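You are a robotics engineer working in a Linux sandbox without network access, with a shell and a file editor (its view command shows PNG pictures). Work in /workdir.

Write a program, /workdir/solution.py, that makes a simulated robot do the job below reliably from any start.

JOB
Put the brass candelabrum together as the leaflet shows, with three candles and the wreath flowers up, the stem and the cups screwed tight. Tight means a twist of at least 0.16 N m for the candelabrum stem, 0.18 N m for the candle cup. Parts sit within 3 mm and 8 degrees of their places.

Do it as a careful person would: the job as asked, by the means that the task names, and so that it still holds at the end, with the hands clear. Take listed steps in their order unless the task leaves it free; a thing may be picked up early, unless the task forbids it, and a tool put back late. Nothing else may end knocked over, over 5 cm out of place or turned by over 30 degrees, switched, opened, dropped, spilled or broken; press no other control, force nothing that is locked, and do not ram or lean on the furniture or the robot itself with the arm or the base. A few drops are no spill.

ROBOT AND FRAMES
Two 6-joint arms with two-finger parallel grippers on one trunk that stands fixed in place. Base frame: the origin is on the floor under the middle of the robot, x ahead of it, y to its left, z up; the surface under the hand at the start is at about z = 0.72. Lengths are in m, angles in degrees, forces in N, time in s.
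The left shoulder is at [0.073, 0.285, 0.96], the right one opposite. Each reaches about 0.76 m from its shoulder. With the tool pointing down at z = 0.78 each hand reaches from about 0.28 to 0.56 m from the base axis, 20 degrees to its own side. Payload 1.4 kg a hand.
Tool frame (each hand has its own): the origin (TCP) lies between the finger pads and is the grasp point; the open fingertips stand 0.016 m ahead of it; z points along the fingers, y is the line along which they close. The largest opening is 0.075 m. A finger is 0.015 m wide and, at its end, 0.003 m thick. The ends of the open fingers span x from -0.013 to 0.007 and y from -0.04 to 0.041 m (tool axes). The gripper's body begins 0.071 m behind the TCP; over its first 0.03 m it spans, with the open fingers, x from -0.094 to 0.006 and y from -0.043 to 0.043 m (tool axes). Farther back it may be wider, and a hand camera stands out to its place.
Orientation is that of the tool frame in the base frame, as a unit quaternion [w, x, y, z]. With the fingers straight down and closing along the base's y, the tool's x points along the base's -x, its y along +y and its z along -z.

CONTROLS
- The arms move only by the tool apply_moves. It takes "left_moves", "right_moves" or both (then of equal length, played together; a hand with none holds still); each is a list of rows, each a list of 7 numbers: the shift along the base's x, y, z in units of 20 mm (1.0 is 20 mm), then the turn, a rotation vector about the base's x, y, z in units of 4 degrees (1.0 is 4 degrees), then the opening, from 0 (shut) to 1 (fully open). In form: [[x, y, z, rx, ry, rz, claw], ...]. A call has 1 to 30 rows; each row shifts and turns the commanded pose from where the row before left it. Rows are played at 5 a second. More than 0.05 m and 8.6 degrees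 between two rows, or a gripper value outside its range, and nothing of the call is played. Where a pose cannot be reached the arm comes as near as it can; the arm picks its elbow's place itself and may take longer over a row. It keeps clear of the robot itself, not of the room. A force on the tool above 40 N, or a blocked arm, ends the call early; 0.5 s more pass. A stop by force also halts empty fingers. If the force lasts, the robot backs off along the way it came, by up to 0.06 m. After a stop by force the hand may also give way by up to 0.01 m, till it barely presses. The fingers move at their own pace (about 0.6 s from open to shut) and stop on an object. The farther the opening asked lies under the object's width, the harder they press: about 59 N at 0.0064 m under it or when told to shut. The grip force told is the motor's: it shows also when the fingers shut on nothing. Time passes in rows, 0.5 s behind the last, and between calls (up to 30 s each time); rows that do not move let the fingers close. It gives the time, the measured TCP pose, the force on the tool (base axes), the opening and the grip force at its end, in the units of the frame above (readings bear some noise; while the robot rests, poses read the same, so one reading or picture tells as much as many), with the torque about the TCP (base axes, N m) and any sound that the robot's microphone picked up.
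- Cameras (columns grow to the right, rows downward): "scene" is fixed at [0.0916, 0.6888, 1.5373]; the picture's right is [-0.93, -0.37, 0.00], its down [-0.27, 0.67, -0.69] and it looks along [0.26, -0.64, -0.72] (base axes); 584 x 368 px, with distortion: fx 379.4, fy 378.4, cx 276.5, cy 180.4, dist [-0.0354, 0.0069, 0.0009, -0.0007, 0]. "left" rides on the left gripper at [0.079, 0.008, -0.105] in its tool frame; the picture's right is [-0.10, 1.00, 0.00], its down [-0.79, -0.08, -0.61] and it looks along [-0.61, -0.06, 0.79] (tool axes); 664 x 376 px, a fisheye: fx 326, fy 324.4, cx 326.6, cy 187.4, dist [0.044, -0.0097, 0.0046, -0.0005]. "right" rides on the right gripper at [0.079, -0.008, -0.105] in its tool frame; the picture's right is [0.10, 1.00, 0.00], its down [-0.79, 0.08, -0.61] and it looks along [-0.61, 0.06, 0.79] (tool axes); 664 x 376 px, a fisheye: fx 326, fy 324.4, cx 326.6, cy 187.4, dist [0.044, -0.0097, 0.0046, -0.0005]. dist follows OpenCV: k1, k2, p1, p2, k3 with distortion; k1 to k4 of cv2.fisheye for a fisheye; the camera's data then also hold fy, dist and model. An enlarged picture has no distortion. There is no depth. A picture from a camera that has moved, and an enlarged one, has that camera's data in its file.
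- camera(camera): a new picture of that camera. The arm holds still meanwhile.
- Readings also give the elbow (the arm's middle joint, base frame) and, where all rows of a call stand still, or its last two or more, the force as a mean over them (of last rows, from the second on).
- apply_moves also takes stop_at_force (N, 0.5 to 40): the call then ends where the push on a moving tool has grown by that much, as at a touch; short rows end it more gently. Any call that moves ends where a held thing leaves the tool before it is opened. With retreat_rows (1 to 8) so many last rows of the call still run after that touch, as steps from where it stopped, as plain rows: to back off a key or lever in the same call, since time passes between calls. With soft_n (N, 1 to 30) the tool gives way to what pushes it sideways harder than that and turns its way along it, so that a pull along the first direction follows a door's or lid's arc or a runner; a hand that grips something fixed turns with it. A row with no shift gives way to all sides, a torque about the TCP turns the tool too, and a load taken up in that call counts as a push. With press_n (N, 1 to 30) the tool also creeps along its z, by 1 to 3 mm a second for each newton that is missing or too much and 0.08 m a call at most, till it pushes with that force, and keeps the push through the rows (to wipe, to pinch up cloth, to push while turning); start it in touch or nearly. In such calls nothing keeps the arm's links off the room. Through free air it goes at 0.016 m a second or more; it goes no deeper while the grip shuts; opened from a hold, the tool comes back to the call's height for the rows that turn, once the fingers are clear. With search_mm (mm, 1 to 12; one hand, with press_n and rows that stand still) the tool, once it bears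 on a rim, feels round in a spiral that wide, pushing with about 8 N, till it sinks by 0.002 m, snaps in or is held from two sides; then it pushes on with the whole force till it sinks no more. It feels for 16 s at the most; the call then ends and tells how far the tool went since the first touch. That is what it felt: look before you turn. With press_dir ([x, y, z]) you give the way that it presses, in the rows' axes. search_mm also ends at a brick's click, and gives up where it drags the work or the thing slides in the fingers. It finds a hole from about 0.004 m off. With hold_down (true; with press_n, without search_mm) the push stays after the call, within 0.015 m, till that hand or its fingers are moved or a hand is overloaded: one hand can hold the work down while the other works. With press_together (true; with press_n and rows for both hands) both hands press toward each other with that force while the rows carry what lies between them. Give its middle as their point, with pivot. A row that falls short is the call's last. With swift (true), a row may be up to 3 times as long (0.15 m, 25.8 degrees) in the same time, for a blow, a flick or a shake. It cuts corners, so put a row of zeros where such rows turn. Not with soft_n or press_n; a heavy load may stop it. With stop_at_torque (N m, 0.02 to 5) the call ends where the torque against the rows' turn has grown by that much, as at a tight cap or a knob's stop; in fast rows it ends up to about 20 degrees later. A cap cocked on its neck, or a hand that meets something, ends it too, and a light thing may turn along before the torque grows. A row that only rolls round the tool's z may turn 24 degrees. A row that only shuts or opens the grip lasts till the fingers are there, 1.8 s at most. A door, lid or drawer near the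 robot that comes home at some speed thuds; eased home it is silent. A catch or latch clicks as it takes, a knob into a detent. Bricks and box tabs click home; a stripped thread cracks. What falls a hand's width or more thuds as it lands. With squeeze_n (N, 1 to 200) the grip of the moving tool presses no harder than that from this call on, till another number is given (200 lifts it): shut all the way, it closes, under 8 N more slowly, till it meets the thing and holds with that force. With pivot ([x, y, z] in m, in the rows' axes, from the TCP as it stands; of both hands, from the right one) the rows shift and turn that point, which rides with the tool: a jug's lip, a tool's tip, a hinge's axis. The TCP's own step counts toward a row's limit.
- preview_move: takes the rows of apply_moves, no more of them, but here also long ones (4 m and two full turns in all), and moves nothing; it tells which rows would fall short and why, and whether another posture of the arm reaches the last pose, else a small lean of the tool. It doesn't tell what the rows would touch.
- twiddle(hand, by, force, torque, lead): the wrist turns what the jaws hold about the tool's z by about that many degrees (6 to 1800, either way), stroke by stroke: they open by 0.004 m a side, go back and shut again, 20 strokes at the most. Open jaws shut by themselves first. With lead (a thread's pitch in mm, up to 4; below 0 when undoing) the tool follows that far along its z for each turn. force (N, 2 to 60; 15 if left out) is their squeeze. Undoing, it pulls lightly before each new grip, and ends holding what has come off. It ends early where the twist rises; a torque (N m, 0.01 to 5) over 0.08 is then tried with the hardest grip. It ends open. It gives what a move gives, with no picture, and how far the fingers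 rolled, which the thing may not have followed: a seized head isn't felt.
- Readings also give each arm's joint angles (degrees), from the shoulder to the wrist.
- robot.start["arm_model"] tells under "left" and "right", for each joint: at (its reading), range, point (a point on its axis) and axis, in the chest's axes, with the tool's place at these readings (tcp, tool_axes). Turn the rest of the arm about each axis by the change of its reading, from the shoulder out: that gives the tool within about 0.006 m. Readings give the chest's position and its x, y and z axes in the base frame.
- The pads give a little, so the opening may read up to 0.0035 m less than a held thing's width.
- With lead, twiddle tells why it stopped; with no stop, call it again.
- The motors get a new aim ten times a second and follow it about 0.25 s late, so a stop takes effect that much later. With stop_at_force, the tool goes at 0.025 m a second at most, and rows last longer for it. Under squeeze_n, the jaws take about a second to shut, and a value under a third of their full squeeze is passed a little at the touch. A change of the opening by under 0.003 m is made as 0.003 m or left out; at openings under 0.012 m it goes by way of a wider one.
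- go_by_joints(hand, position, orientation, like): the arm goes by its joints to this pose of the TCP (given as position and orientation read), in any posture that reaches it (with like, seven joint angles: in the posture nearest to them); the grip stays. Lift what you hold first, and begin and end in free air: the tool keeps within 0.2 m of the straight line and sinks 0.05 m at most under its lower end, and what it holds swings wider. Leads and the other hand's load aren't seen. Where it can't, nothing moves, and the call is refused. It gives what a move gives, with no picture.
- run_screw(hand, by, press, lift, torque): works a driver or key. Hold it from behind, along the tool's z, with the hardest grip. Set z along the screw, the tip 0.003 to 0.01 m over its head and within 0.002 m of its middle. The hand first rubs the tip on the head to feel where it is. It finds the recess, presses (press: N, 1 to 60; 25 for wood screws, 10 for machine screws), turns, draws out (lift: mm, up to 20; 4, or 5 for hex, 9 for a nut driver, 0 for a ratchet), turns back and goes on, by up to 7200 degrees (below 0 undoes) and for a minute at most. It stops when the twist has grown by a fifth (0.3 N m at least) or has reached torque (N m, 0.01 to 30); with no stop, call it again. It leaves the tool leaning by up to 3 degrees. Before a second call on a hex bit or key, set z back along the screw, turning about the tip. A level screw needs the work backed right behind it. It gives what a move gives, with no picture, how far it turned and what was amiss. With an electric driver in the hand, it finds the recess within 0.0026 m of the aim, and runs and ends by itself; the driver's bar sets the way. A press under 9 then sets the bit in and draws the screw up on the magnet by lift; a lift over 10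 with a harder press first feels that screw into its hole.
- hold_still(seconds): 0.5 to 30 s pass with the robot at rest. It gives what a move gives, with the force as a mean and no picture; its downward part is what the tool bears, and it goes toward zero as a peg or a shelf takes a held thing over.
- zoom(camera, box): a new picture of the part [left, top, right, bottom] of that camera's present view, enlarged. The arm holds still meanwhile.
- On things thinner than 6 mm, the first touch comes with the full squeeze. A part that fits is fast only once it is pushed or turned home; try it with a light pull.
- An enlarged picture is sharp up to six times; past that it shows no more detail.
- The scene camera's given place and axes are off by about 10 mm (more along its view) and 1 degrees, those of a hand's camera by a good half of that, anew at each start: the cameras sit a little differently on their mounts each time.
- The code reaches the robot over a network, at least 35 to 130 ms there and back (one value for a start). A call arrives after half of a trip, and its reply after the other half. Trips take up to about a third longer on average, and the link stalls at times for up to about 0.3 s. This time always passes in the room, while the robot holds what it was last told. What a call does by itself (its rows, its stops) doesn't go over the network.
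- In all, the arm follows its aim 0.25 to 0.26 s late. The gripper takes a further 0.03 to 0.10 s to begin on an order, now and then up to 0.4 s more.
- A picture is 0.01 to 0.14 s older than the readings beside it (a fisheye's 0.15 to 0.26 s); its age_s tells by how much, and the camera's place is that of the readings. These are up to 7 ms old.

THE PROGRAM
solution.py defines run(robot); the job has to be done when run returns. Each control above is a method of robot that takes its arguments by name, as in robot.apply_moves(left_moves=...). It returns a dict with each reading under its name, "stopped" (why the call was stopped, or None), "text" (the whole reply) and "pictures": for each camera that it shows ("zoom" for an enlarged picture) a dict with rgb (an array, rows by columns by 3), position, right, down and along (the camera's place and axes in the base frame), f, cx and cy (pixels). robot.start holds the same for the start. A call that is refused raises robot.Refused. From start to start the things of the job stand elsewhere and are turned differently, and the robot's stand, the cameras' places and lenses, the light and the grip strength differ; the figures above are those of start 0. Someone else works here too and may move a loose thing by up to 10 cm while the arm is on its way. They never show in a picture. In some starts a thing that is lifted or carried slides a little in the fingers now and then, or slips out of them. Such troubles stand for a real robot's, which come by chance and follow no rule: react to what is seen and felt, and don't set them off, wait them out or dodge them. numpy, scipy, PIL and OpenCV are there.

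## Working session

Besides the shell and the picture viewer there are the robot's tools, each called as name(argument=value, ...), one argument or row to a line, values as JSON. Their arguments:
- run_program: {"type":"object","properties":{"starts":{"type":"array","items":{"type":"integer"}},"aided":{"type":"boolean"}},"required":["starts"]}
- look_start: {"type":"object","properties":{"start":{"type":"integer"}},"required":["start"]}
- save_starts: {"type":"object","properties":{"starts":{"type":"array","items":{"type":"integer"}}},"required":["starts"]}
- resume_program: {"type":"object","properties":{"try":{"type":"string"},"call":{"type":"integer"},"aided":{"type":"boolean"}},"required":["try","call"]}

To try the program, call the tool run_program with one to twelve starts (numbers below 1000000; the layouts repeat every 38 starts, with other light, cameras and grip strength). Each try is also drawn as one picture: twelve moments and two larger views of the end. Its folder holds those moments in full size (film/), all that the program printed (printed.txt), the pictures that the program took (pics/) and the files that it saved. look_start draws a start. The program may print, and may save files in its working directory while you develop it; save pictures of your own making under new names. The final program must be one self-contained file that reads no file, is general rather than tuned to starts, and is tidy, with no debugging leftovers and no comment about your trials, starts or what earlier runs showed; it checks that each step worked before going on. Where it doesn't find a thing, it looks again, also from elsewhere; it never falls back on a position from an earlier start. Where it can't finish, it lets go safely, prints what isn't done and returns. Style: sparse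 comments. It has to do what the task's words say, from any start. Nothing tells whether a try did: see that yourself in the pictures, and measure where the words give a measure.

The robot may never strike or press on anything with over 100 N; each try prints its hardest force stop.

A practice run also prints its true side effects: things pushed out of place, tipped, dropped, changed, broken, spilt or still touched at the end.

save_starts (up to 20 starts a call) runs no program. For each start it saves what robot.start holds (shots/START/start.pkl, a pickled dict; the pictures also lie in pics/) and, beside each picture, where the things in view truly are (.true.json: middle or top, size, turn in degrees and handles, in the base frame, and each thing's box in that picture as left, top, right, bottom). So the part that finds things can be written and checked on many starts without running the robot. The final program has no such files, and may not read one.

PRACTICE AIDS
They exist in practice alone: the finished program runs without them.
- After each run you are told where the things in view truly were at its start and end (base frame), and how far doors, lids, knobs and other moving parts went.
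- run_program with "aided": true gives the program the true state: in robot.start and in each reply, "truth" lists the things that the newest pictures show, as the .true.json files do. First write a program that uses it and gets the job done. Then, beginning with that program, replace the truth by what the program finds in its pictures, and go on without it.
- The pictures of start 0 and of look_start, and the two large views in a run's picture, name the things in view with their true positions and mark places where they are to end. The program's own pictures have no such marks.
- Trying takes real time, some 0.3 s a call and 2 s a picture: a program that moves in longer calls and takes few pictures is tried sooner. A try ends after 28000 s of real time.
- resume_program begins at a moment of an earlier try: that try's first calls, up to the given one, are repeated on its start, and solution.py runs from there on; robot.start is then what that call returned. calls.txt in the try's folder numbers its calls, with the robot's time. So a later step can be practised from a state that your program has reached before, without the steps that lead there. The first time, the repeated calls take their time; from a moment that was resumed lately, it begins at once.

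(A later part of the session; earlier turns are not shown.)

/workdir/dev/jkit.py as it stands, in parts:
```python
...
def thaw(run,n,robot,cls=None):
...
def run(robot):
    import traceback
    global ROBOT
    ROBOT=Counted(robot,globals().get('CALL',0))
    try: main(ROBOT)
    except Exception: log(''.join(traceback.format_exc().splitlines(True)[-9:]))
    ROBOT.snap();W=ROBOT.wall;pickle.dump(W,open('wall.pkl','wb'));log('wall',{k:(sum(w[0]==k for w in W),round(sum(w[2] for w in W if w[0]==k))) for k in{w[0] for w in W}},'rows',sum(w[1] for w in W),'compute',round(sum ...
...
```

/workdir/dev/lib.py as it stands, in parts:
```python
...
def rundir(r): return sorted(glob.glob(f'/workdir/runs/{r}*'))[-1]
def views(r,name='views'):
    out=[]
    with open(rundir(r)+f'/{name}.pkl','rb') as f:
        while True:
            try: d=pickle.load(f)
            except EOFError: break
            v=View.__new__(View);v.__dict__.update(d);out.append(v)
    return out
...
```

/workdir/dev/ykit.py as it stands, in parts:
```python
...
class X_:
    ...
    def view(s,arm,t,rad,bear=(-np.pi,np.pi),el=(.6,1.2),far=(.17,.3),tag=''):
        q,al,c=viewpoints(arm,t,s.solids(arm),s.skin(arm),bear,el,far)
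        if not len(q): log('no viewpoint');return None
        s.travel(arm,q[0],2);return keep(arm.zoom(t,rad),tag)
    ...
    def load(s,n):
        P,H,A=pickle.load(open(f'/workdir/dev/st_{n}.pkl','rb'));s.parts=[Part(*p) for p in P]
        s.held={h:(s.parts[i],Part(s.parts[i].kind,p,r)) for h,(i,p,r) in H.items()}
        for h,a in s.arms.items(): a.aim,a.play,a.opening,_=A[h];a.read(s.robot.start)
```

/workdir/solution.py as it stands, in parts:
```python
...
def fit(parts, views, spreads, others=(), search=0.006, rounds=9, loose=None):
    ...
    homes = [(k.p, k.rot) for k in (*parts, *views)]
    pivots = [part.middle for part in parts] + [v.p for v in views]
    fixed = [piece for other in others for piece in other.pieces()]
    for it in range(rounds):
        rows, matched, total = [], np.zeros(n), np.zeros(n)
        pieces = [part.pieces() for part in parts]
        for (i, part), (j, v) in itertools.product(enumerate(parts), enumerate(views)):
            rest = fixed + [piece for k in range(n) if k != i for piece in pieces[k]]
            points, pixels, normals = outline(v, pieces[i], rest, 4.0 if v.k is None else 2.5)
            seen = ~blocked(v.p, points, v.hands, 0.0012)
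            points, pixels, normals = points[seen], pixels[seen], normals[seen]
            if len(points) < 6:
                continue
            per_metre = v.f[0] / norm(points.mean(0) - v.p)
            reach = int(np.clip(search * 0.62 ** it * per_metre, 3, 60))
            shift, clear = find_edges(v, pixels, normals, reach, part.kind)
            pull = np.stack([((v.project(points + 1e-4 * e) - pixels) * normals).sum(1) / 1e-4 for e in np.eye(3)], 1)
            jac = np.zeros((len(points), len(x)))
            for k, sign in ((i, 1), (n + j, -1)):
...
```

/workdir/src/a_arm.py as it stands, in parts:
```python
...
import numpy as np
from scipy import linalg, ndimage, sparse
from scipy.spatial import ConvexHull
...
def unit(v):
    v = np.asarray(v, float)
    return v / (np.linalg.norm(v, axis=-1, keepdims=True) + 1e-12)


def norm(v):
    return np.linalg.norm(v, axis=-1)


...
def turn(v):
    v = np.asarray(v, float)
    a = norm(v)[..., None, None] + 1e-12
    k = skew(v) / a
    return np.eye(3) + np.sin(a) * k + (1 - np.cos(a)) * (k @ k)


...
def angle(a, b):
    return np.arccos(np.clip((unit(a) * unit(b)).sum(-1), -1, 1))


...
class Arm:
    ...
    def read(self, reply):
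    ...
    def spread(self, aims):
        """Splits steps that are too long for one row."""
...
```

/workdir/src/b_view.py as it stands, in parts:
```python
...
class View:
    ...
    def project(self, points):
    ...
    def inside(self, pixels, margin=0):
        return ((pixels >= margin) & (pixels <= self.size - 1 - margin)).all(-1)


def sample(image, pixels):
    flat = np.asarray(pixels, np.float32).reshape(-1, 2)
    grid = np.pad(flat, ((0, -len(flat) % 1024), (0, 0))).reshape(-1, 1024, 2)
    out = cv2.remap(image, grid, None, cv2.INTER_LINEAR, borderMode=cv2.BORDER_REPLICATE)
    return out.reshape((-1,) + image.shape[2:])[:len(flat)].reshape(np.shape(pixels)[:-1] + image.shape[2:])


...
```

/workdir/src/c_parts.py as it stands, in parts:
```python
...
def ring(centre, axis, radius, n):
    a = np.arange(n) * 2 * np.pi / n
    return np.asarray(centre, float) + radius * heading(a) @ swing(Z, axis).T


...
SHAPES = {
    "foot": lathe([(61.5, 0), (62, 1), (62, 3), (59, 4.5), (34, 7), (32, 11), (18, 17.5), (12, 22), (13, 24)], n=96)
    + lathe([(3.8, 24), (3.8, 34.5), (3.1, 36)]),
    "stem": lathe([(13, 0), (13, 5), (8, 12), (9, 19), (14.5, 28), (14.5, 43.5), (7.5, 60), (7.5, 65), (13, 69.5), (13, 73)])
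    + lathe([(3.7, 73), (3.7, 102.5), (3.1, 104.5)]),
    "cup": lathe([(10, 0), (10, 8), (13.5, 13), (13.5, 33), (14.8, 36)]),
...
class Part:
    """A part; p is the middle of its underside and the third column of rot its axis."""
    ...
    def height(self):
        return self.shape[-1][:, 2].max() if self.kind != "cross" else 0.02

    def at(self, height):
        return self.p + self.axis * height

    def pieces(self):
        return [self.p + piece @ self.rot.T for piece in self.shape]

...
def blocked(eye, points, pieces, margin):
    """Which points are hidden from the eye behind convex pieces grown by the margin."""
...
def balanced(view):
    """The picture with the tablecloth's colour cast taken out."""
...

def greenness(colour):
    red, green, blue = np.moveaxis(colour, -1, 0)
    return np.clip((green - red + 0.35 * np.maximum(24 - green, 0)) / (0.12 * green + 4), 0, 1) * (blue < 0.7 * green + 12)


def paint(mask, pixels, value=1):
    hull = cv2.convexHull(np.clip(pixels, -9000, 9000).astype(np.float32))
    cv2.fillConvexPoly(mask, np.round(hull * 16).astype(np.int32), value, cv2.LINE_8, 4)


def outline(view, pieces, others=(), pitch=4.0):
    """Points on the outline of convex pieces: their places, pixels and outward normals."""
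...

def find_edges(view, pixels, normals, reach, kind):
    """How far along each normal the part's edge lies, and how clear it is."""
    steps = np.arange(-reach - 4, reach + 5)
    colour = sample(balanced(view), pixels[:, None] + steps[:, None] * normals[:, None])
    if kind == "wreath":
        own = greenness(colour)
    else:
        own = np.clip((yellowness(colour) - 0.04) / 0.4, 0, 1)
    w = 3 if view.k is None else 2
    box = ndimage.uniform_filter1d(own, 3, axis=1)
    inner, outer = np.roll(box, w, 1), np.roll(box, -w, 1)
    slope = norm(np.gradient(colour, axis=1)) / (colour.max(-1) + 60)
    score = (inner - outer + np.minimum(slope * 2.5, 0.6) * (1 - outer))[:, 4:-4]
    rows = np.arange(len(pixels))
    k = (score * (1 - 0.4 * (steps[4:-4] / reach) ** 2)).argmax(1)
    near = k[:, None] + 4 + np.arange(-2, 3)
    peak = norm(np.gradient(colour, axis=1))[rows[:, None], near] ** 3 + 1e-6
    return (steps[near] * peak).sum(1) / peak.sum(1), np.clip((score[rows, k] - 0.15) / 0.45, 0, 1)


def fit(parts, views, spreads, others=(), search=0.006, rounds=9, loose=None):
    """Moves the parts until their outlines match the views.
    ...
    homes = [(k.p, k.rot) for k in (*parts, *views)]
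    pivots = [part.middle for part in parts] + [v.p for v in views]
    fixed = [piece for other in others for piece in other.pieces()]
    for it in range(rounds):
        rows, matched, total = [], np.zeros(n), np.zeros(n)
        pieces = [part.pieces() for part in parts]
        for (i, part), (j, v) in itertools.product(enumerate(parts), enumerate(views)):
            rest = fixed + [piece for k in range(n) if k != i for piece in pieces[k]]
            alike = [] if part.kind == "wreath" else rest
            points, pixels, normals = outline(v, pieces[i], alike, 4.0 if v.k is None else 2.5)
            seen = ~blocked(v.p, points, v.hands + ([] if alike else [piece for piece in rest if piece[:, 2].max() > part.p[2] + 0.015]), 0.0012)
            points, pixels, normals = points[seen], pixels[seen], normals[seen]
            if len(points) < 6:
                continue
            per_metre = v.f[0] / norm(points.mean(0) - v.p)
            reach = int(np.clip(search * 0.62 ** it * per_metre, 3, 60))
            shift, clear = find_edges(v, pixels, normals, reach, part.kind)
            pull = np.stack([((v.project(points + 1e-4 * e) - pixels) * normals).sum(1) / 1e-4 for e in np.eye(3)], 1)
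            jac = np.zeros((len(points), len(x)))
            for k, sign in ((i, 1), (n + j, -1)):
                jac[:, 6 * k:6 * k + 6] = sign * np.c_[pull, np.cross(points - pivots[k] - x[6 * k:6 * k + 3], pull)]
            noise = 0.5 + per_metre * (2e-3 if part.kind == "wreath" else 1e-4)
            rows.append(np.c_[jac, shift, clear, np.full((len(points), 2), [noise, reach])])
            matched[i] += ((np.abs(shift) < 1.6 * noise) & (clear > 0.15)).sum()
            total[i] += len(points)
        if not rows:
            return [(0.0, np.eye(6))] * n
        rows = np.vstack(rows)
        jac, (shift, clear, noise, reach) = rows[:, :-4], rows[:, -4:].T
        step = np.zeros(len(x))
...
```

View /workdir/pics/s.png

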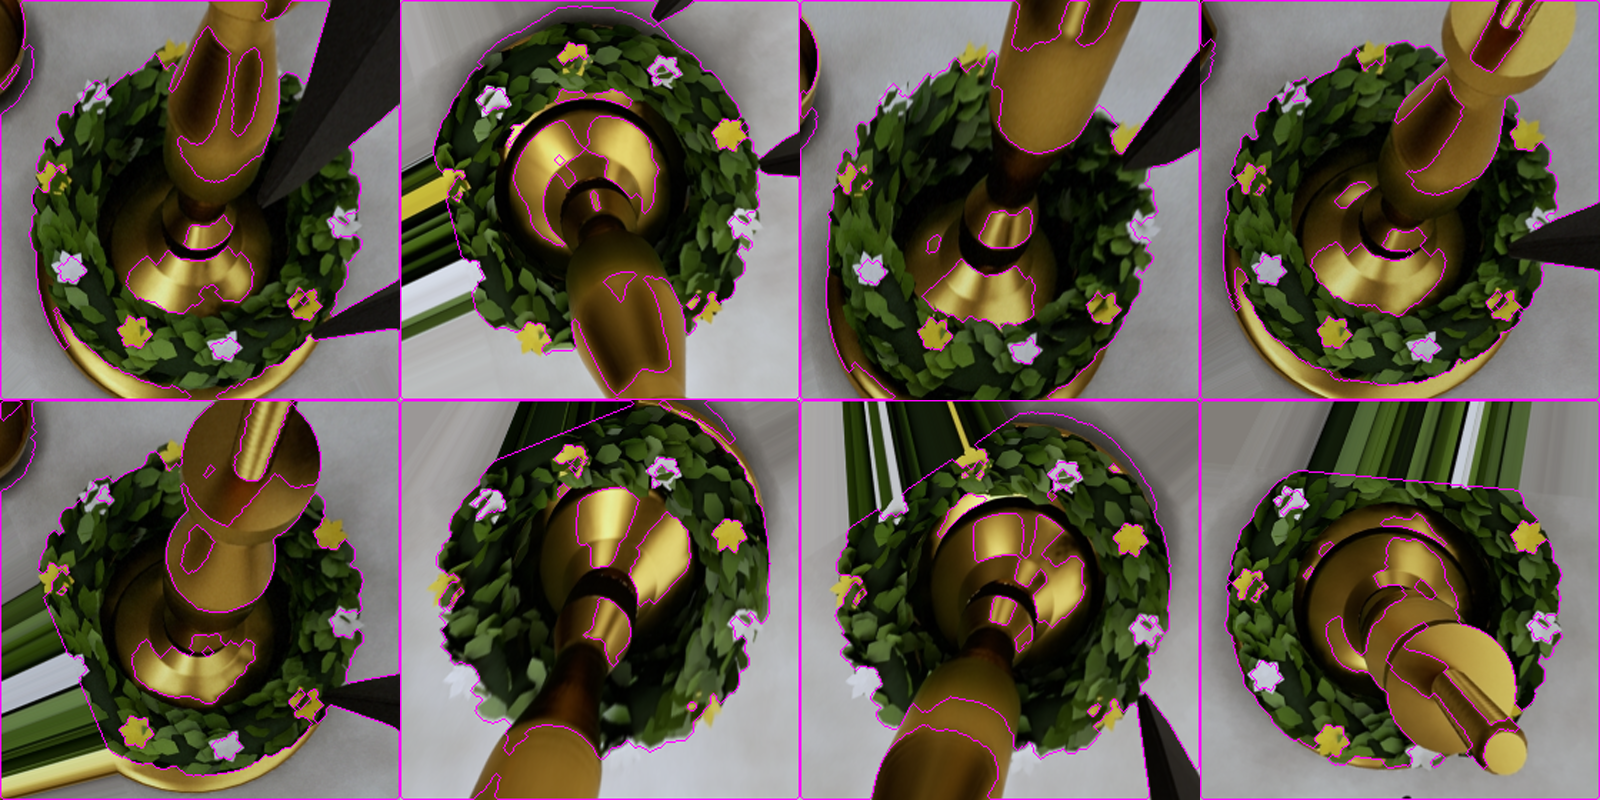

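```bash
cd /workdir && python3 - <<'EOF'
s=open('src/c_parts.py').read()
s=s.replace('''            alike = [] if part.kind == "wreath" else rest
            points, pixels, normals = outline(v, pieces[i], alike, 4.0 if v.k is None else 2.5)
            seen = ~blocked(v.p, points, v.hands + ([] if alike else [piece for piece in rest if piece[:, 2].max() > part.p[2] + 0.015]), 0.0012)
''','''            points, pixels, normals = outline(v, pieces[i], rest, 4.0 if v.k is None else 2.5)
            seen = ~blocked(v.p, points, v.hands, 0.0012)
''')
s=s.replace('''def find_edges(view, pixels, normals, reach, kind):''','def find_edges(view, pixels, normals, reach):').replace('''    if kind == "wreath":
        own = greenness(colour)
    else:
        own = np.clip(''','''    own = np.clip(''').replace("reach, part.kind)","reach)").replace('(2e-3 if part.kind == "wreath" else 1e-4)','1e-4')
a=s.index("def greenness(");b=s.index("def paint(");s=s[:a]+s[b:]
s+='''

FLOWERS = ring(Z * 0.0205, Z, 0.0515, 10)


def flowers_in(view, wreath):
    """The bright patches that stand alone on the wreath, as points at the flowers' height."""
    steps = np.arange(-0.072, 0.072, 0.0005)
    plane = wreath.at(FLOWERS[0, 2]) + np.stack(np.meshgrid(steps, steps), -1) @ wreath.rot[:, :2].T
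    pixels = view.project(plane)
    red, green, _ = np.moveaxis(sample(balanced(view), pixels), -1, 0)
    bright = (red > 0.97 * green) & (green > 0.38 * np.percentile(balanced(view)[::8, ::8, 1], 80)) | ~view.inside(pixels, 2)
    labels, count = ndimage.label(ndimage.binary_opening(ndimage.binary_closing(bright, iterations=2, border_value=1), iterations=2))
    patches = [plane[labels == k] for k in range(1, count + 1)]
    found = np.reshape([p.mean(0) for p in patches if 160 < len(p) < 700 and norm(p - p.mean(0)).max() < 0.01], (-1, 3))
    return found[np.abs(norm(found - wreath.at(FLOWERS[0, 2])) - 0.0515) < 0.011]


def fit_flowers(wreath, views, spread):
    """Moves the wreath until its flowers match the views; returns how many did."""
    found = [flowers_in(v, wreath) for v in views]
    eyes, found = np.repeat([v.p for v in views], [len(f) for f in found], 0), np.vstack(found)
    if len(found) < 3:
        return 0
    local = (found - wreath.p) @ wreath.rot
    rot = wreath.rot @ turn(Z * np.angle(np.exp(10j * np.arctan2(local[:, 1], local[:, 0])).sum()) / 10)
    flowers = FLOWERS[norm(wreath.p + FLOWERS @ rot.T - found[:, None]).argmin(1)] @ rot.T

    def misses(x):
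        return np.cross(wreath.p + x[:3] + flowers @ turn(x[3:]).T - eyes, unit(found - eyes)) / 0.0008

    x = optimize.least_squares(lambda x: np.r_[misses(x).ravel(), x / np.r_[spread[:5], 1]], np.zeros(6), loss="soft_l1", x_scale=1e-3).x
    matched = (norm(misses(x)) < 3).sum()
    if matched >= 3:
        wreath.p, wreath.rot = wreath.p + x[:3], turn(x[3:]) @ rot
    return matched
'''
open('src/c_parts.py','w').write(s)
s=open('src/a_arm.py').read()
s=s.replace("import linalg, ndimage, sparse","import linalg, ndimage, optimize, sparse")
open('src/a_arm.py','w').write(s)
EOF
cat > dev/t13.py <<'EOF'
exec(open('dev/lib.py').read());exec(open('dev/jkit.py').read().split('def run(')[0])
V=views('049');R=pickle.load(open(rundir('049')+'/rec.pkl','rb'));ims=[];np.set_printoptions(precision=1)
job=thaw('043',120,None)
def one(vs,w,t,held,tag,draw=0):
    b=Part('foot',job.foot.p,np.eye(3),SHAPES['foot']+[k+Z*.024 for k in SHAPES['stem']])
    if not held: w=Part('wreath',b.p+Z*.006)
    r=fit([b],vs,[[.003,.003,.001,.005,.005,1e-3]],[w],loose=[1.5e-3]*len(vs))
    H=[(v.p,v.rot) for v in vs]
    for v in vs: v.p,v.rot=v.fitted
    if not held: w=Part('wreath',b.p+Z*.006)
    n=fit_flowers(w,vs,[.004,.004,.002,.03,.03] if held else [.006,.006,.0005,.003,.003])
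    for v,h in zip(vs,H): v.p,v.rot=h
    print(tag,round(float(r[0][0]),2),n,'err',((w.p-b.p)*1e3-t)[:2],'z',round((w.p-b.p)[2]*1e3,1),'true z',round(t[2]+8),'base',(b.p-job.foot.p)*1e3)
for i,(p,rot,t0,t1) in enumerate(R):
    one(V[4*i:4*i+2],Part('wreath',p,rot),t0[0],1,'held',i==0);one(V[4*i+2:4*i+4],None,t1[0],0,'free',i==0)
for v in V[20:]: one([v],None,t1[0],0,v.tag)
for k in range(3): one([V[20+k],V[23+k]],None,t1[0],0,'pair',k>0)
EOF
python3 dev/t13.py
```

```text
held 0.73 6 err [ 0.2 -0.1] z 6.6 true z 8 base [-0.2 -0.3  0.7]
free 0.65 6 err [ 0.7 -0. ] z 5.6 true z 6 base [-0.4 -0.2  0.6]
held 0.68 6 err [ 0.2 -0.6] z 10.3 true z 12 base [-0.1 -0.   0.6]
free 0.62 7 err [-0.3 -0.2] z 5.5 true z 6 base [-0.1  0.6  0.7]
held 0.67 6 err [ 0.5 -0.5] z 5.1 true z 7 base [-0.1  0.4  0.5]
free 0.67 7 err [ 0.8 -0.5] z 5.6 true z 6 base [-0.2  0.4  0.2]
held 0.69 6 err [-0.2  0.3] z 13.0 true z 15 base [-0.1 -0.4  0.8]
free 0.68 6 err [ 0.3 -0. ] z 5.8 true z 6 base [-0.3 -0.3  0.3]
held 0.64 4 err [0.2 0.6] z 7.5 true z 7 base [ 0.  -1.1  0.4]
free 0.5 7 err [0.  0.5] z 6.0 true z 6 base [-0.2 -1.2  1.2]
left35 0.81 4 err [ 1.3 -0.5] z 6.1 true z 6 base [-0.1  0.2 -0.4]
left50 0.74 3 err [1.5 0.3] z 6.1 true z 6 base [-0.  -0.3 -0.4]
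left70 0.82 3 err [1.1 0.6] z 6.0 true z 6 base [ 0.2 -0.2 -0.3]
right35 0.8 4 err [ 0.6 -0.2] z 6.1 true z 6 base [-0.5  0.1  0.2]
right50 0.64 0 err [0. 6.] z 6.0 true z 6 base [0.  1.4 0.6]
right70 0.38 0 err [0. 6.] z 6.0 true z 6 base [-0.5  1.4  0.3]
pair 0.8 8 err [0.7 0. ] z 6.4 true z 6 base [-0.5  0.  -0.3]
pair 0.71 6 err [0.6 0.1] z 6.1 true z 6 base [-0.2  0.5  0.1]
pair 0.6 4 err [1.  0.3] z 6.0 true z 6 base [-0.4  0.6 -0.1]
```

```bash
cd /workdir && ls && wc -l src/*.py && cat src/a_arm.py
```

```text
dev
pics
runs
shots
solution.py
src
start0
  333 src/a_arm.py
  182 src/b_view.py
  266 src/c_parts.py
  206 src/d_plan.py
  214 src/f_hands.py
  258 src/g_job.py
 1459 total
"""Assembles the brass candelabrum: stem, wreath, cross arm, drip pans, cups, candles."""
import collections
import itertools

import cv2
import numpy as np
from scipy import linalg, ndimage, optimize, sparse
from scipy.spatial import ConvexHull
from scipy.spatial.transform import Rotation

TABLE = 0.72
X, Y, Z = np.eye(3)
MM = 0.001
DEG = np.pi / 180


class Trouble(Exception):
    """A step did not work."""


def log(*words):
    print(*words)


def unit(v):
    v = np.asarray(v, float)
    return v / (np.linalg.norm(v, axis=-1, keepdims=True) + 1e-12)


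def norm(v):
    return np.linalg.norm(v, axis=-1)


def skew(v):
    m = np.zeros(np.shape(v) + (3,))
    m[..., 2, 1], m[..., 0, 2], m[..., 1, 0] = np.moveaxis(v, -1, 0)
    return m - np.swapaxes(m, -1, -2)


def turn(v):
    v = np.asarray(v, float)
    a = norm(v)[..., None, None] + 1e-12
    k = skew(v) / a
    return np.eye(3) + np.sin(a) * k + (1 - np.cos(a)) * (k @ k)


def turn_of(m):
    return Rotation.from_matrix(m).as_rotvec()


def angle(a, b):
    return np.arccos(np.clip((unit(a) * unit(b)).sum(-1), -1, 1))


def swing(a, b):
    """The shortest turn that takes direction a to b."""
    return turn(unit(np.cross(a, b)) * angle(a, b)[..., None])


def wrap(a):
    return (a + np.pi) % (2 * np.pi) - np.pi


def heading(a):
    return np.stack([np.cos(a), np.sin(a), 0 * a], -1)


def downward(yaw, pitch=0.0, roll=0.0):
    """Fingers down with the camera facing along yaw; pitch leans the fingertips that way."""
    yaw, pitch, roll = (np.asarray(a, float)[..., None] for a in (yaw, pitch, roll))
    return turn(Z * yaw) @ turn(-Y * pitch) @ turn(X * roll) @ np.diag([-1.0, 1.0, -1.0])


# ---------------------------------------------------------------- arms

LOW = np.array([-100, -70, 28, -87, 10, -117]) * DEG
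HIGH = np.array([100, 110, 165, 87, 170, 117]) * DEG
LINK_MASS = np.array([1.4, 1.0, 0.45, 0.4, 0.7])
FLEX = np.array([0.0, 0.057, 0.0, 0.34, 0.47, 0.0]) * DEG
PLAY = np.array([0.14, 0.035, 0.03, 0.02, 0.05, 0.035]) * DEG
DROOP = np.array([0.0, 0.0, 0.0, 0.12, 0.055, 0.03]) * DEG
STIFFNESS = np.array([80, 80, 80, 10, 10, 10])
SAG = np.array([0.0, 0.015, 0.015, 0.0, 0.2, 0.0]) * DEG
LAG = np.array([0.25, 0.05, 0.0, 0.27, 0.36, 0.36]) * DEG
LAG_PER_LOAD = np.array([0.0, 0.094, 0.094, 0.12, 0.35, 0.0]) * DEG
SCATTER = 0.2 * DEG
OPENING = 0.075
MASSES = {"foot": (0.85, 0.006), "stem": (0.275, 0.04), "wreath": (0.02, 0.01), "cross": (0.25, -0.01), "pan": (0.04, 0.003),
          "cup": (0.07, 0.014), "candle": (0.04, 0.05)}
MOUNTS = {"left": ([0.07945, 0.00727, -0.10703], [-0.49623, -0.54761, 1.60189]),
          "right": ([0.0799, -0.00825, -0.10427], [-0.53334, -0.48399, 1.41573])}


class Chain:
    """Kinematics of one arm; all methods take stacks of postures."""

    def __init__(self, side):
        s = self.side = side
        self.points = np.array([[0.06, 0.3 * s, 0.96], [0.08, 0.3 * s, 0.96], [0.08, 0.3 * s, 1.224],
                                [0.02, 0.3 * s, 1.469], [-0.0195, 0.3 * s, 1.543], [0.02, 0.2647 * s, 1.543]])
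        self.axes = np.array([-s * Z, Y, Y, Y, -s * X, Y])
        self.tcp = np.array([0.064, 0.1337 * s, 1.543])
        self.tool = np.array([X, s * Z, -s * Y]).T
        self.offset = np.zeros(3)

    def shift(self, step):
        self.points, self.tcp, self.offset = self.points + step, self.tcp + step, self.offset + step

    def frames(self, q):
        q = np.asarray(q, float)
        steps = turn(self.axes * q[..., None])
        rot, at = np.eye(3), np.broadcast_to(self.points[0], q.shape[:-1] + (3,))
        points, axes = [], []
        for i, link in enumerate(np.diff(np.vstack([self.points, self.tcp]), axis=0)):
            rot = rot @ steps[..., i, :, :]
            points.append(at)
            axes.append(rot @ self.axes[i])
            at = at + rot @ link
        return at, rot @ self.tool, np.stack(points, -2), np.stack(axes, -2)

    def pose(self, q):
        return self.frames(q)[:2]

    def jacobian(self, q, point=None):
        p, _, points, axes = self.frames(q)
        p = p if point is None else point
        return np.swapaxes(np.concatenate([np.cross(axes, p[..., None, :] - points), axes], -1), -1, -2)

    def solve(self, p, rot):
        """Joint angles for tool poses, and how far they stay from the joints' limits (below 0: out of reach)."""
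        s = self.side
        wrist = p - rot @ [0.044, 0, 0.1663] - self.points[0]
        bearing = np.arctan2(wrist[..., 1], wrist[..., 0])
        m = turn(-Z * bearing[..., None]) @ rot @ self.tool.T
        pitch = np.arctan2(-s * m[..., 0, 1], -s * m[..., 2, 1])
        r = np.hypot(wrist[..., 0], wrist[..., 1]) - 0.02 - 0.074 * np.sin(pitch)
        z = wrist[..., 2] - 0.074 * np.cos(pitch)
        upper, fore, crook = 0.264, np.hypot(0.06, 0.245), np.arctan2(0.06, 0.245)
        elbow = np.arccos(np.clip((r * r + z * z - upper ** 2 - fore ** 2) / (2 * upper * fore), -1, 1))
        shoulder = np.arctan2(r, z) - np.arctan2(fore * np.sin(elbow), upper + fore * np.cos(elbow))
        q = np.stack([-s * bearing, shoulder, elbow + crook, wrap(pitch - shoulder - elbow - crook),
                      np.arccos(np.clip(m[..., 1, 1], -1, 1)), np.arctan2(-s * m[..., 1, 0], s * m[..., 1, 2])], -1)
        return q, np.minimum(q - LOW, HIGH - q).min(-1)

    def torque(self, q, point, force):
        """The joint torques from a force at a point given in the tool's frame."""
        p, rot, points, axes = self.frames(q)
        return (axes * np.cross((p + rot @ point)[..., None, :] - points, force)).sum(-1)

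    def weight(self, q):
        """The joint torques from the arm's own weight."""
        p, rot, points, axes = self.frames(q)
        centres = [(points[..., k, :] + points[..., k + 1, :]) / 2 for k in (1, 2, 3)] + [points[..., 5, :], p + rot @ [-0.03, 0, -0.09]]
        return sum((axes * np.cross(centre[..., None, :] - points, -9.81 * mass * Z)).sum(-1) * (np.arange(6) < k + 2)
                   for k, (centre, mass) in enumerate(zip(centres, LINK_MASS)))


def bend(torque):
    """How far the links give beyond the motors."""
    return FLEX * torque + DROOP * np.tanh(torque / 0.05)


class Arm:
    """One arm. Poses are true ones: the readings corrected by the calibration."""

    def __init__(self, robot, hand):
        self.robot, self.hand = robot, hand
        self.side = 1 if hand == "left" else -1
        self.chain = Chain(self.side)
        self.zero = np.zeros(6)
        self.eye, self.eye_rot = np.array(MOUNTS[hand][0]), turn(MOUNTS[hand][1])
        self.lens = robot.start["pictures"].get(hand) or robot.camera(camera=hand)["pictures"][hand]
        self.other = None
        self.part = self.hold = None
        self.push = np.zeros(3)
        self.opening = OPENING
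        self.play = np.zeros(6)
        self.motor = None
        self.read(robot.start)
        self.resync()

    def read(self, reply):
        def get(name):
            return np.array(reply[f"{self.hand}_{name}"], float)

        q = np.delete(get("joint angles"), 2) * DEG
        p, rot = self.chain.pose(q)
        told = Rotation.from_quat(np.roll(get("orientation"), -1)).as_matrix()
        weight = np.array([1e4] * 3 + [1.7e3] * 3)
        rows = np.vstack([self.chain.jacobian(q) * weight[:, None], 2e3 * np.eye(6)])
        miss = np.r_[get("position") + self.chain.offset - p, turn_of(told @ rot.T)] * weight
        q = q + np.linalg.lstsq(rows, np.r_[miss, np.zeros(6)], rcond=None)[0]
        if self.motor is not None:
            self.play = np.clip(self.play - (q - self.motor), -PLAY, PLAY)
        self.motor = q
        self.slack = bend(self.chain.weight(q) + self.burden(q)) + self.play
        self.gap, self.force, self.torque = float(get("finger_gap")), get("contact_force"), get("torque")
        self.grip_force = float(get("grasp_force"))
        self.reply = reply
        if self.part:
            self.part.place(self.hold, *self.pose)

    def burden(self, q):
        """The joint torques from the held part's weight and from what the hand pushes on."""
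        if self.hold is None:
            return self.chain.torque(q, np.zeros(3), -self.push)
        mass, height = MASSES[self.hold.kind]
        return self.chain.torque(q, self.hold.at(height), -9.81 * mass * Z) + self.chain.torque(q, self.hold.p, -self.push)

    @property
    def q(self):
        return self.motor + self.zero + self.slack

    @property
    def pose(self):
        return self.chain.pose(self.q)

    @property
    def p(self):
        return self.pose[0]

    @property
    def rot(self):
        return self.pose[1]

    def rows(self, aims):
        p, rot = self.chain.pose(np.vstack([self.aim, aims]))
        steps = np.c_[np.diff(p, axis=0) / 0.02, turn_of(rot[1:] @ np.swapaxes(rot[:-1], 1, 2)) / (4 * DEG)]
        return [[*step, self.opening / OPENING] for step in steps.tolist()]

    def send(self, rows, **options):
        reply = self.robot.apply_moves(**{f"{self.hand}_moves": rows}, **options)
        self.read(reply)
        return reply["stopped"]

    def resync(self):
        self.aim, self.doubt = self.motor.copy(), np.full(6, SCATTER ** 2)

    def follow(self, path, rest=0, free=True, push=(0, 0, 0), **options):
        """Plays true postures, leading each joint by what its friction, its load and a push at the end take.

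        After a move in free air the belief about the commanded posture is corrected by where the joints landed.
        """
        path = np.atleast_2d(path)
        before, self.push = self.burden(path), np.array(push, float)
        burden = before + (self.burden(path) - before) * np.linspace(0, 1, len(path) + 1)[1:, None]
        torque = self.chain.weight(path) + burden
        goals = path - self.zero - bend(torque)
        gives, lags = burden / STIFFNESS + SAG * (torque - burden), LAG + LAG_PER_LOAD * np.abs(torque)
        aims, at, play, way = [], self.motor, self.play, np.zeros(6)
        for goal, give, lag in zip(goals, gives, lags):
            step = goal - (at + play)
            moves = np.abs(step) > np.where(step * way > 0, 0, 0.1 * DEG)
            way = np.where(moves, np.sign(step), way)
            play = np.where(moves, -way * PLAY, play)
            at = np.where(moves, goal - play, at)
            aims.append(at - give + way * lag)
        moved = np.abs(at - self.motor) > 2 * SCATTER
        aims = self.spread(aims + aims[-1:] * rest)
        for i in range(0, len(aims), 30):
            stopped = self.send(self.rows(aims[i:i + 30]), **options)
            self.aim, self.doubt = aims[i:i + 30][-1], self.doubt + (0.07 * DEG) ** 2
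            if stopped:
                self.resync()
                return stopped
        if free:
            miss = self.motor - at
            self.doubt = np.maximum(self.doubt, miss ** 2 / 2 - 2 * SCATTER ** 2)
            gain = (moved | (np.abs(miss) > 2 * SCATTER)) * self.doubt / (self.doubt + SCATTER ** 2)
            self.aim, self.doubt = self.aim + gain * miss, self.doubt * (1 - gain)
        return None

    def spread(self, aims):
        """Splits steps that are too long for one row."""
        out, last = [], self.aim
        for aim in aims:
            (p0, p1), (r0, r1) = self.chain.pose(np.array([last, aim]))
            n = int(max(norm(p1 - p0) / 0.042, norm(turn_of(r1 @ r0.T)) / (7.5 * DEG))) + 1
            out += list(np.linspace(last, aim, n + 1)[1:])
            last = aim
        return np.array(out)

    def solve(self, p, rot):
        q, room = self.chain.solve(p, rot)
        return q, np.minimum(room, np.minimum(q - self.zero - LOW, HIGH + self.zero - q).min(-1))

    def line(self, p, rot, step=0.02, start=None):
        """Postures along a straight line to a pose, or None if the arm can't follow it."""
        p0, r0 = self.chain.pose(self.q if start is None else start)
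        spin = turn_of(rot @ r0.T)
        n = int(max(norm(p - p0) / step, norm(spin) / (step * 4))) + 1
        t = np.arange(1, n + 1)[:, None] / n
        path, room = self.solve(p0 + t * (p - p0), turn(t * spin) @ r0)
        return path if room.min() > -DEG else None

    def move(self, p, rot=None, step=0.02, **options):
        path = self.line(np.asarray(p, float), self.rot if rot is None else rot, step)
        if path is None:
            raise Trouble(f"the {self.hand} hand cannot reach {np.round(p, 3)}")
        return self.follow(path, **options)

    def sweep(self, q, start=None, pace=1.0):
        """Postures along a straight line in joint space, easing in and out."""
        q0 = self.q if start is None else start
        p, rot = self.chain.pose(np.linspace(q0, q, 9))
        far = norm(np.diff(p, axis=0)).sum() / 0.035
        wide = norm(turn_of(rot[1:] @ np.swapaxes(rot[:-1], 1, 2))).sum() / (7 * DEG)
        n = int(max(far, wide) * 1.25 / pace) + 2
        t = np.arange(1, n + 1) / n
        return q0 + np.outer(t - 0.4 * np.sin(2 * np.pi * t) / (2 * np.pi), q - q0)

    def grip(self, opening, force=None):
        self.opening = float(np.clip(opening, 0, OPENING))
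        options = {} if force is None else {"squeeze_n": force}
        return self.send([[0] * 6 + [self.opening / OPENING]] * 2, **options)

    def wait(self, rows=2):
        return self.send([[0] * 6 + [self.opening / OPENING]] * rows)

    def camera(self):
        p, rot = self.pose
        return p + rot @ self.eye, rot @ self.eye_rot

    def look(self):
        return View(self.robot.camera(camera=self.hand)["pictures"][self.hand], self)

    def zoom(self, point, radius):
        """An enlarged picture of what lies within the radius of a point."""
        lens = View(self.lens, self)
        half = np.clip(radius / norm(point - lens.p) * lens.f[0], 56, lens.size[1] / 2 - 2)
        u, v = np.clip(lens.project(point), half, lens.size - half)
        box = [int(round(k)) for k in (u - half, v - half, u + half, v + half)]
        return View(self.robot.zoom(camera=self.hand, box=box)["pictures"]["zoom"], self)
```

```bash
cd /workdir && cat src/b_view.py
```

```text
# ---------------------------------------------------------------- cameras

class View:
    """A picture from a hand camera, placed by the calibrated arm."""

    def __init__(self, picture, arm):
        self.rgb = np.asarray(picture["rgb"])[..., :3]
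        self.size = np.array(self.rgb.shape[1::-1])
        self.f = np.array([picture["f"], picture.get("fy", picture["f"])], float)
        self.centre = np.array([picture["cx"], picture["cy"]], float) - 0.5
        self.k = np.array(picture["dist"], float) if picture.get("model") == "fisheye" else None
        self.hand, self.bent, self.gap = arm.hand, arm.motor + arm.slack, arm.gap
        self.place(arm)
        self.hands = hand_pieces(self.tcp, self.tool, arm.gap, own=True)
        if arm.other:
            self.hands += hand_pieces(*arm.other.pose, arm.other.gap)

    def place(self, arm):
        self.tcp, self.tool = arm.chain.pose(self.bent + arm.zero)
        self.p, self.rot = self.tcp + self.tool @ arm.eye, self.tool @ arm.eye_rot

    def warp(self, t):
        k, t2 = self.k, t * t
        return 1 + t2 * (k[0] + t2 * (k[1] + t2 * (k[2] + t2 * k[3])))

    def project(self, points):
        c = (points - self.p) @ self.rot
        if self.k is None:
            scale = 1 / np.maximum(c[..., 2], 1e-3)
        else:
            r = np.hypot(c[..., 0], c[..., 1]) + 1e-9
            t = np.minimum(np.arctan2(r, c[..., 2]), 1.6)
            scale = t * self.warp(t) / r
        return c[..., :2] * scale[..., None] * self.f + self.centre

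    def own_rays(self, pixels):
        xy = (pixels - self.centre) / self.f
        r = norm(xy)[..., None] + 1e-9
        if self.k is None:
            return unit(np.concatenate([xy, np.ones_like(r)], -1))
        t = r
        for _ in range(6):
            t = r / self.warp(t)
        return np.concatenate([xy / r * np.sin(t), np.cos(t)], -1)

    def rays(self, pixels):
        return self.own_rays(np.asarray(pixels, float)) @ self.rot.T

    def inside(self, pixels, margin=0):
        return ((pixels >= margin) & (pixels <= self.size - 1 - margin)).all(-1)


def sample(image, pixels):
    flat = np.asarray(pixels, np.float32).reshape(-1, 2)
    grid = np.pad(flat, ((0, -len(flat) % 1024), (0, 0))).reshape(-1, 1024, 2)
    out = cv2.remap(image, grid, None, cv2.INTER_LINEAR, borderMode=cv2.BORDER_REPLICATE)
    return out.reshape((-1,) + image.shape[2:])[:len(flat)].reshape(np.shape(pixels)[:-1] + image.shape[2:])


def own_fingers(views):
    """The pixels that stay dark in all of a hand's pictures."""
    bright = np.sort([cv2.GaussianBlur(v.rgb.max(-1), (0, 0), 1) for v in views], axis=0)[-2]
    labels, _ = ndimage.label(bright < 0.42 * np.percentile(bright, 75))
    return np.isin(labels, np.setdiff1d(labels[-1], [0]))


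def feature_tracks(views, hidden):
    """Points of the room seen in several views: per sighting its view, track and ray."""
    sift = cv2.SIFT_create(1200, contrastThreshold=0.02)
    found = []
    for v in views:
        mask = 255 - 255 * cv2.dilate(hidden[v.hand].astype(np.uint8), np.ones((13, 13), np.uint8))
        points, marks = sift.detectAndCompute(cv2.cvtColor(v.rgb, cv2.COLOR_RGB2GRAY), mask)
        rays = v.own_rays(np.array([k.pt for k in points]) - 0.25)
        found.append((rays, np.sqrt(marks / marks.sum(1, keepdims=True))))
    first = np.r_[0, np.cumsum([len(rays) for rays, _ in found])]
    links = []
    for i, j in itertools.combinations(range(len(views)), 2):
        like = found[i][1] @ found[j][1].T
        a, b = np.arange(len(like)), like.argmax(1)
        best, mutual = like[a, b], like.argmax(0)[b] == a
        like[a, b] = 0
        ra, rb = found[i][0], found[j][0][b]
        plane = unit(np.cross(ra @ views[i].rot.T, views[j].p - views[i].p))
        ok = mutual & (1 - best < 0.62 * (1 - like.max(1))) & (np.abs((plane * (rb @ views[j].rot.T)).sum(1)) < 0.2)
        if ok.sum() < 14:
            continue
        _, fits = cv2.findEssentialMat(ra[ok, :2] / ra[ok, 2:], rb[ok, :2] / rb[ok, 2:], np.eye(3), cv2.RANSAC, 0.99, 0.003)
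        if fits is not None and fits.sum() >= 12:
            links.append(np.c_[first[i] + a[ok], first[j] + b[ok]][fits.ravel() > 0])
    if len(links) < len(views):
        raise Trouble("the pictures have too little in common to calibrate the arms")
    links = np.vstack(links)
    graph = sparse.coo_matrix((np.ones(len(links)), links.T), shape=(first[-1],) * 2)
    track = sparse.csgraph.connected_components(graph, directed=False)[1]
    view = np.repeat(np.arange(len(views)), np.diff(first))
    count = np.bincount(track)
    distinct = np.bincount(np.unique(np.c_[track, view], axis=0)[:, 0])
    keep = ((count >= 2) & (count == distinct))[track]
    return view[keep], np.unique(track[keep], return_inverse=True)[1], np.vstack([rays for rays, _ in found])[keep]


def calibrate(arms, views, hidden):
    """Bundle adjustment of the joints' zeros and the cameras' mounts."""
    view, track, seen = feature_tracks(views, hidden)
    n, names = len(views), list(arms)
    across = unit(np.cross(seen, Y))
    across = np.stack([across, np.cross(seen, across)], 1)
    x = np.zeros(24 + 6 * n)
    spread = np.r_[np.tile([0.025] * 6 + [0.005] * 3 + [0.008] * 3, 2), np.tile([3e-4] * 3 + [1e-3] * 3, n)]

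    def cameras():
        places, rots, effect = [], [], np.zeros((n, 6, len(x)))
        for i, v in enumerate(views):
            arm, o, own = arms[v.hand], 12 * names.index(v.hand), 24 + 6 * i
            q = v.bent + arm.zero + x[o:o + 6]
            p, rot = arm.chain.pose(q)
            eye = p + rot @ (arm.eye + x[o + 6:o + 9])
            places.append(eye + x[own:own + 3])
            rots.append(turn(x[own + 3:own + 6]) @ rot @ turn(x[o + 9:o + 12]) @ arm.eye_rot)
            effect[i, :, o:o + 6] = arm.chain.jacobian(q, eye)
            effect[i, :3, o + 6:o + 9] = effect[i, 3:, o + 9:o + 12] = rot
            effect[i, :, own:own + 6] = np.eye(6)
        return np.array(places)[view], np.array(rots)[view], effect.reshape(6 * n, -1)

    rows = np.arange(2 * len(view)).repeat(9)
    cols = np.c_[6 * view[:, None] + np.arange(6), 6 * n + 3 * track[:, None] + np.arange(3)].repeat(2, 0).ravel()
    for it in range(20):
        p, rot, effect = cameras()
        ray = np.einsum("nij,nj->ni", rot, seen)
        if it in (0, 4, 8):
            off = np.eye(3) - ray[:, :, None] * ray[:, None, :]
            lhs, rhs = np.zeros((track.max() + 1, 3, 3)), np.zeros((track.max() + 1, 3, 1))
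            np.add.at(lhs, track, off + 1e-6 * np.eye(3))
            np.add.at(rhs, track, off @ p[..., None] + 1e-6 * (p + ray)[..., None])
            points = np.linalg.solve(lhs, rhs)[..., 0]
        far = norm(points[track] - p)
        toward = unit(points[track] - p)
        sides = np.einsum("nkj,nij->nki", across, rot)
        miss = np.einsum("nki,ni->nk", sides, toward)
        usable = ((toward * ray).sum(1) > 0.9) & (far > 0.1)
        weight = usable / np.sqrt(1 + (norm(miss) / max(0.0015, 0.06 * 0.68 ** it)) ** 2) / 0.0011
        by_point = (sides - miss[:, :, None] * toward[:, None, :]) / np.maximum(far, 0.1)[:, None, None]
        blocks = np.concatenate([-by_point, sides @ skew(toward), by_point], 2) * weight[:, None, None]
        jac = sparse.csr_matrix((blocks.ravel(), (rows, cols)))
        cam, pts, res = jac[:, :6 * n], jac[:, 6 * n:], (miss * weight[:, None]).ravel()
        own = (pts.T @ pts + 30 * sparse.identity(pts.shape[1])).tobsr((3, 3))
        own = sparse.bsr_matrix((np.linalg.inv(own.data), own.indices, own.indptr))
        mixed = cam.T @ pts
        lhs = effect.T @ (cam.T @ cam - mixed @ own @ mixed.T).toarray() @ effect + np.diag(spread ** -2)
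        step = -np.linalg.solve(lhs, effect.T @ (cam.T @ res - mixed @ (own @ (pts.T @ res))) + x / spread ** 2)
        points = points - (own @ (pts.T @ res + mixed.T @ (effect @ step))).reshape(-1, 3)
        x += step
    good = usable & (norm(miss) < 0.003)
    if good.mean() < 0.5:
        raise Trouble("the arms could not be calibrated")
    for arm, own in zip(arms.values(), x[:24].reshape(2, 12)):
        arm.zero = arm.zero + own[:6]
        arm.eye, arm.eye_rot = arm.eye + own[6:9], turn(own[9:]) @ arm.eye_rot
    for v in views:
        v.place(arms[v.hand])
    log("calibration", good.sum(), len(good), np.median(norm(miss)) * 326, np.round(x[:24].reshape(2, 12)[:, :6] / DEG, 2).tolist())
    return points[np.bincount(track[good], minlength=len(points)) >= 3]


SURVEY = np.array([
    [46, 4, 109, 66, 90, 46], [12, 21, 99, 38, 63, 96], [-41, 8, 119, 46, 60, 88], [-18, 38, 67, 85, 83, 34],
    [15, 35, 70, 75, 92, -18], [16, 32, 65, 82, 96, -70], [50, 22, 96, 33, 115, -95], [42, 32, 91, 42, 120, -95],
    [8, 11, 122, 33, 124, -94], [-6, 30, 94, 68, 125, -94], [-4, 29, 77, 70, 117, -94], [-19, 31, 72, 71, 104, -83],
    [-18, 23, 87, 51, 109, -92], [-8, -13, 129, 61, 104, -2]]) * DEG
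PARK = np.array([-25, -15, 112, 70, 90, 0]) * DEG


def survey(arm):
    views = []
    for q in SURVEY:
        arm.follow(arm.sweep(q), rest=2)
        views.append(arm.look())
    arm.follow(arm.sweep(PARK))
    return views
```

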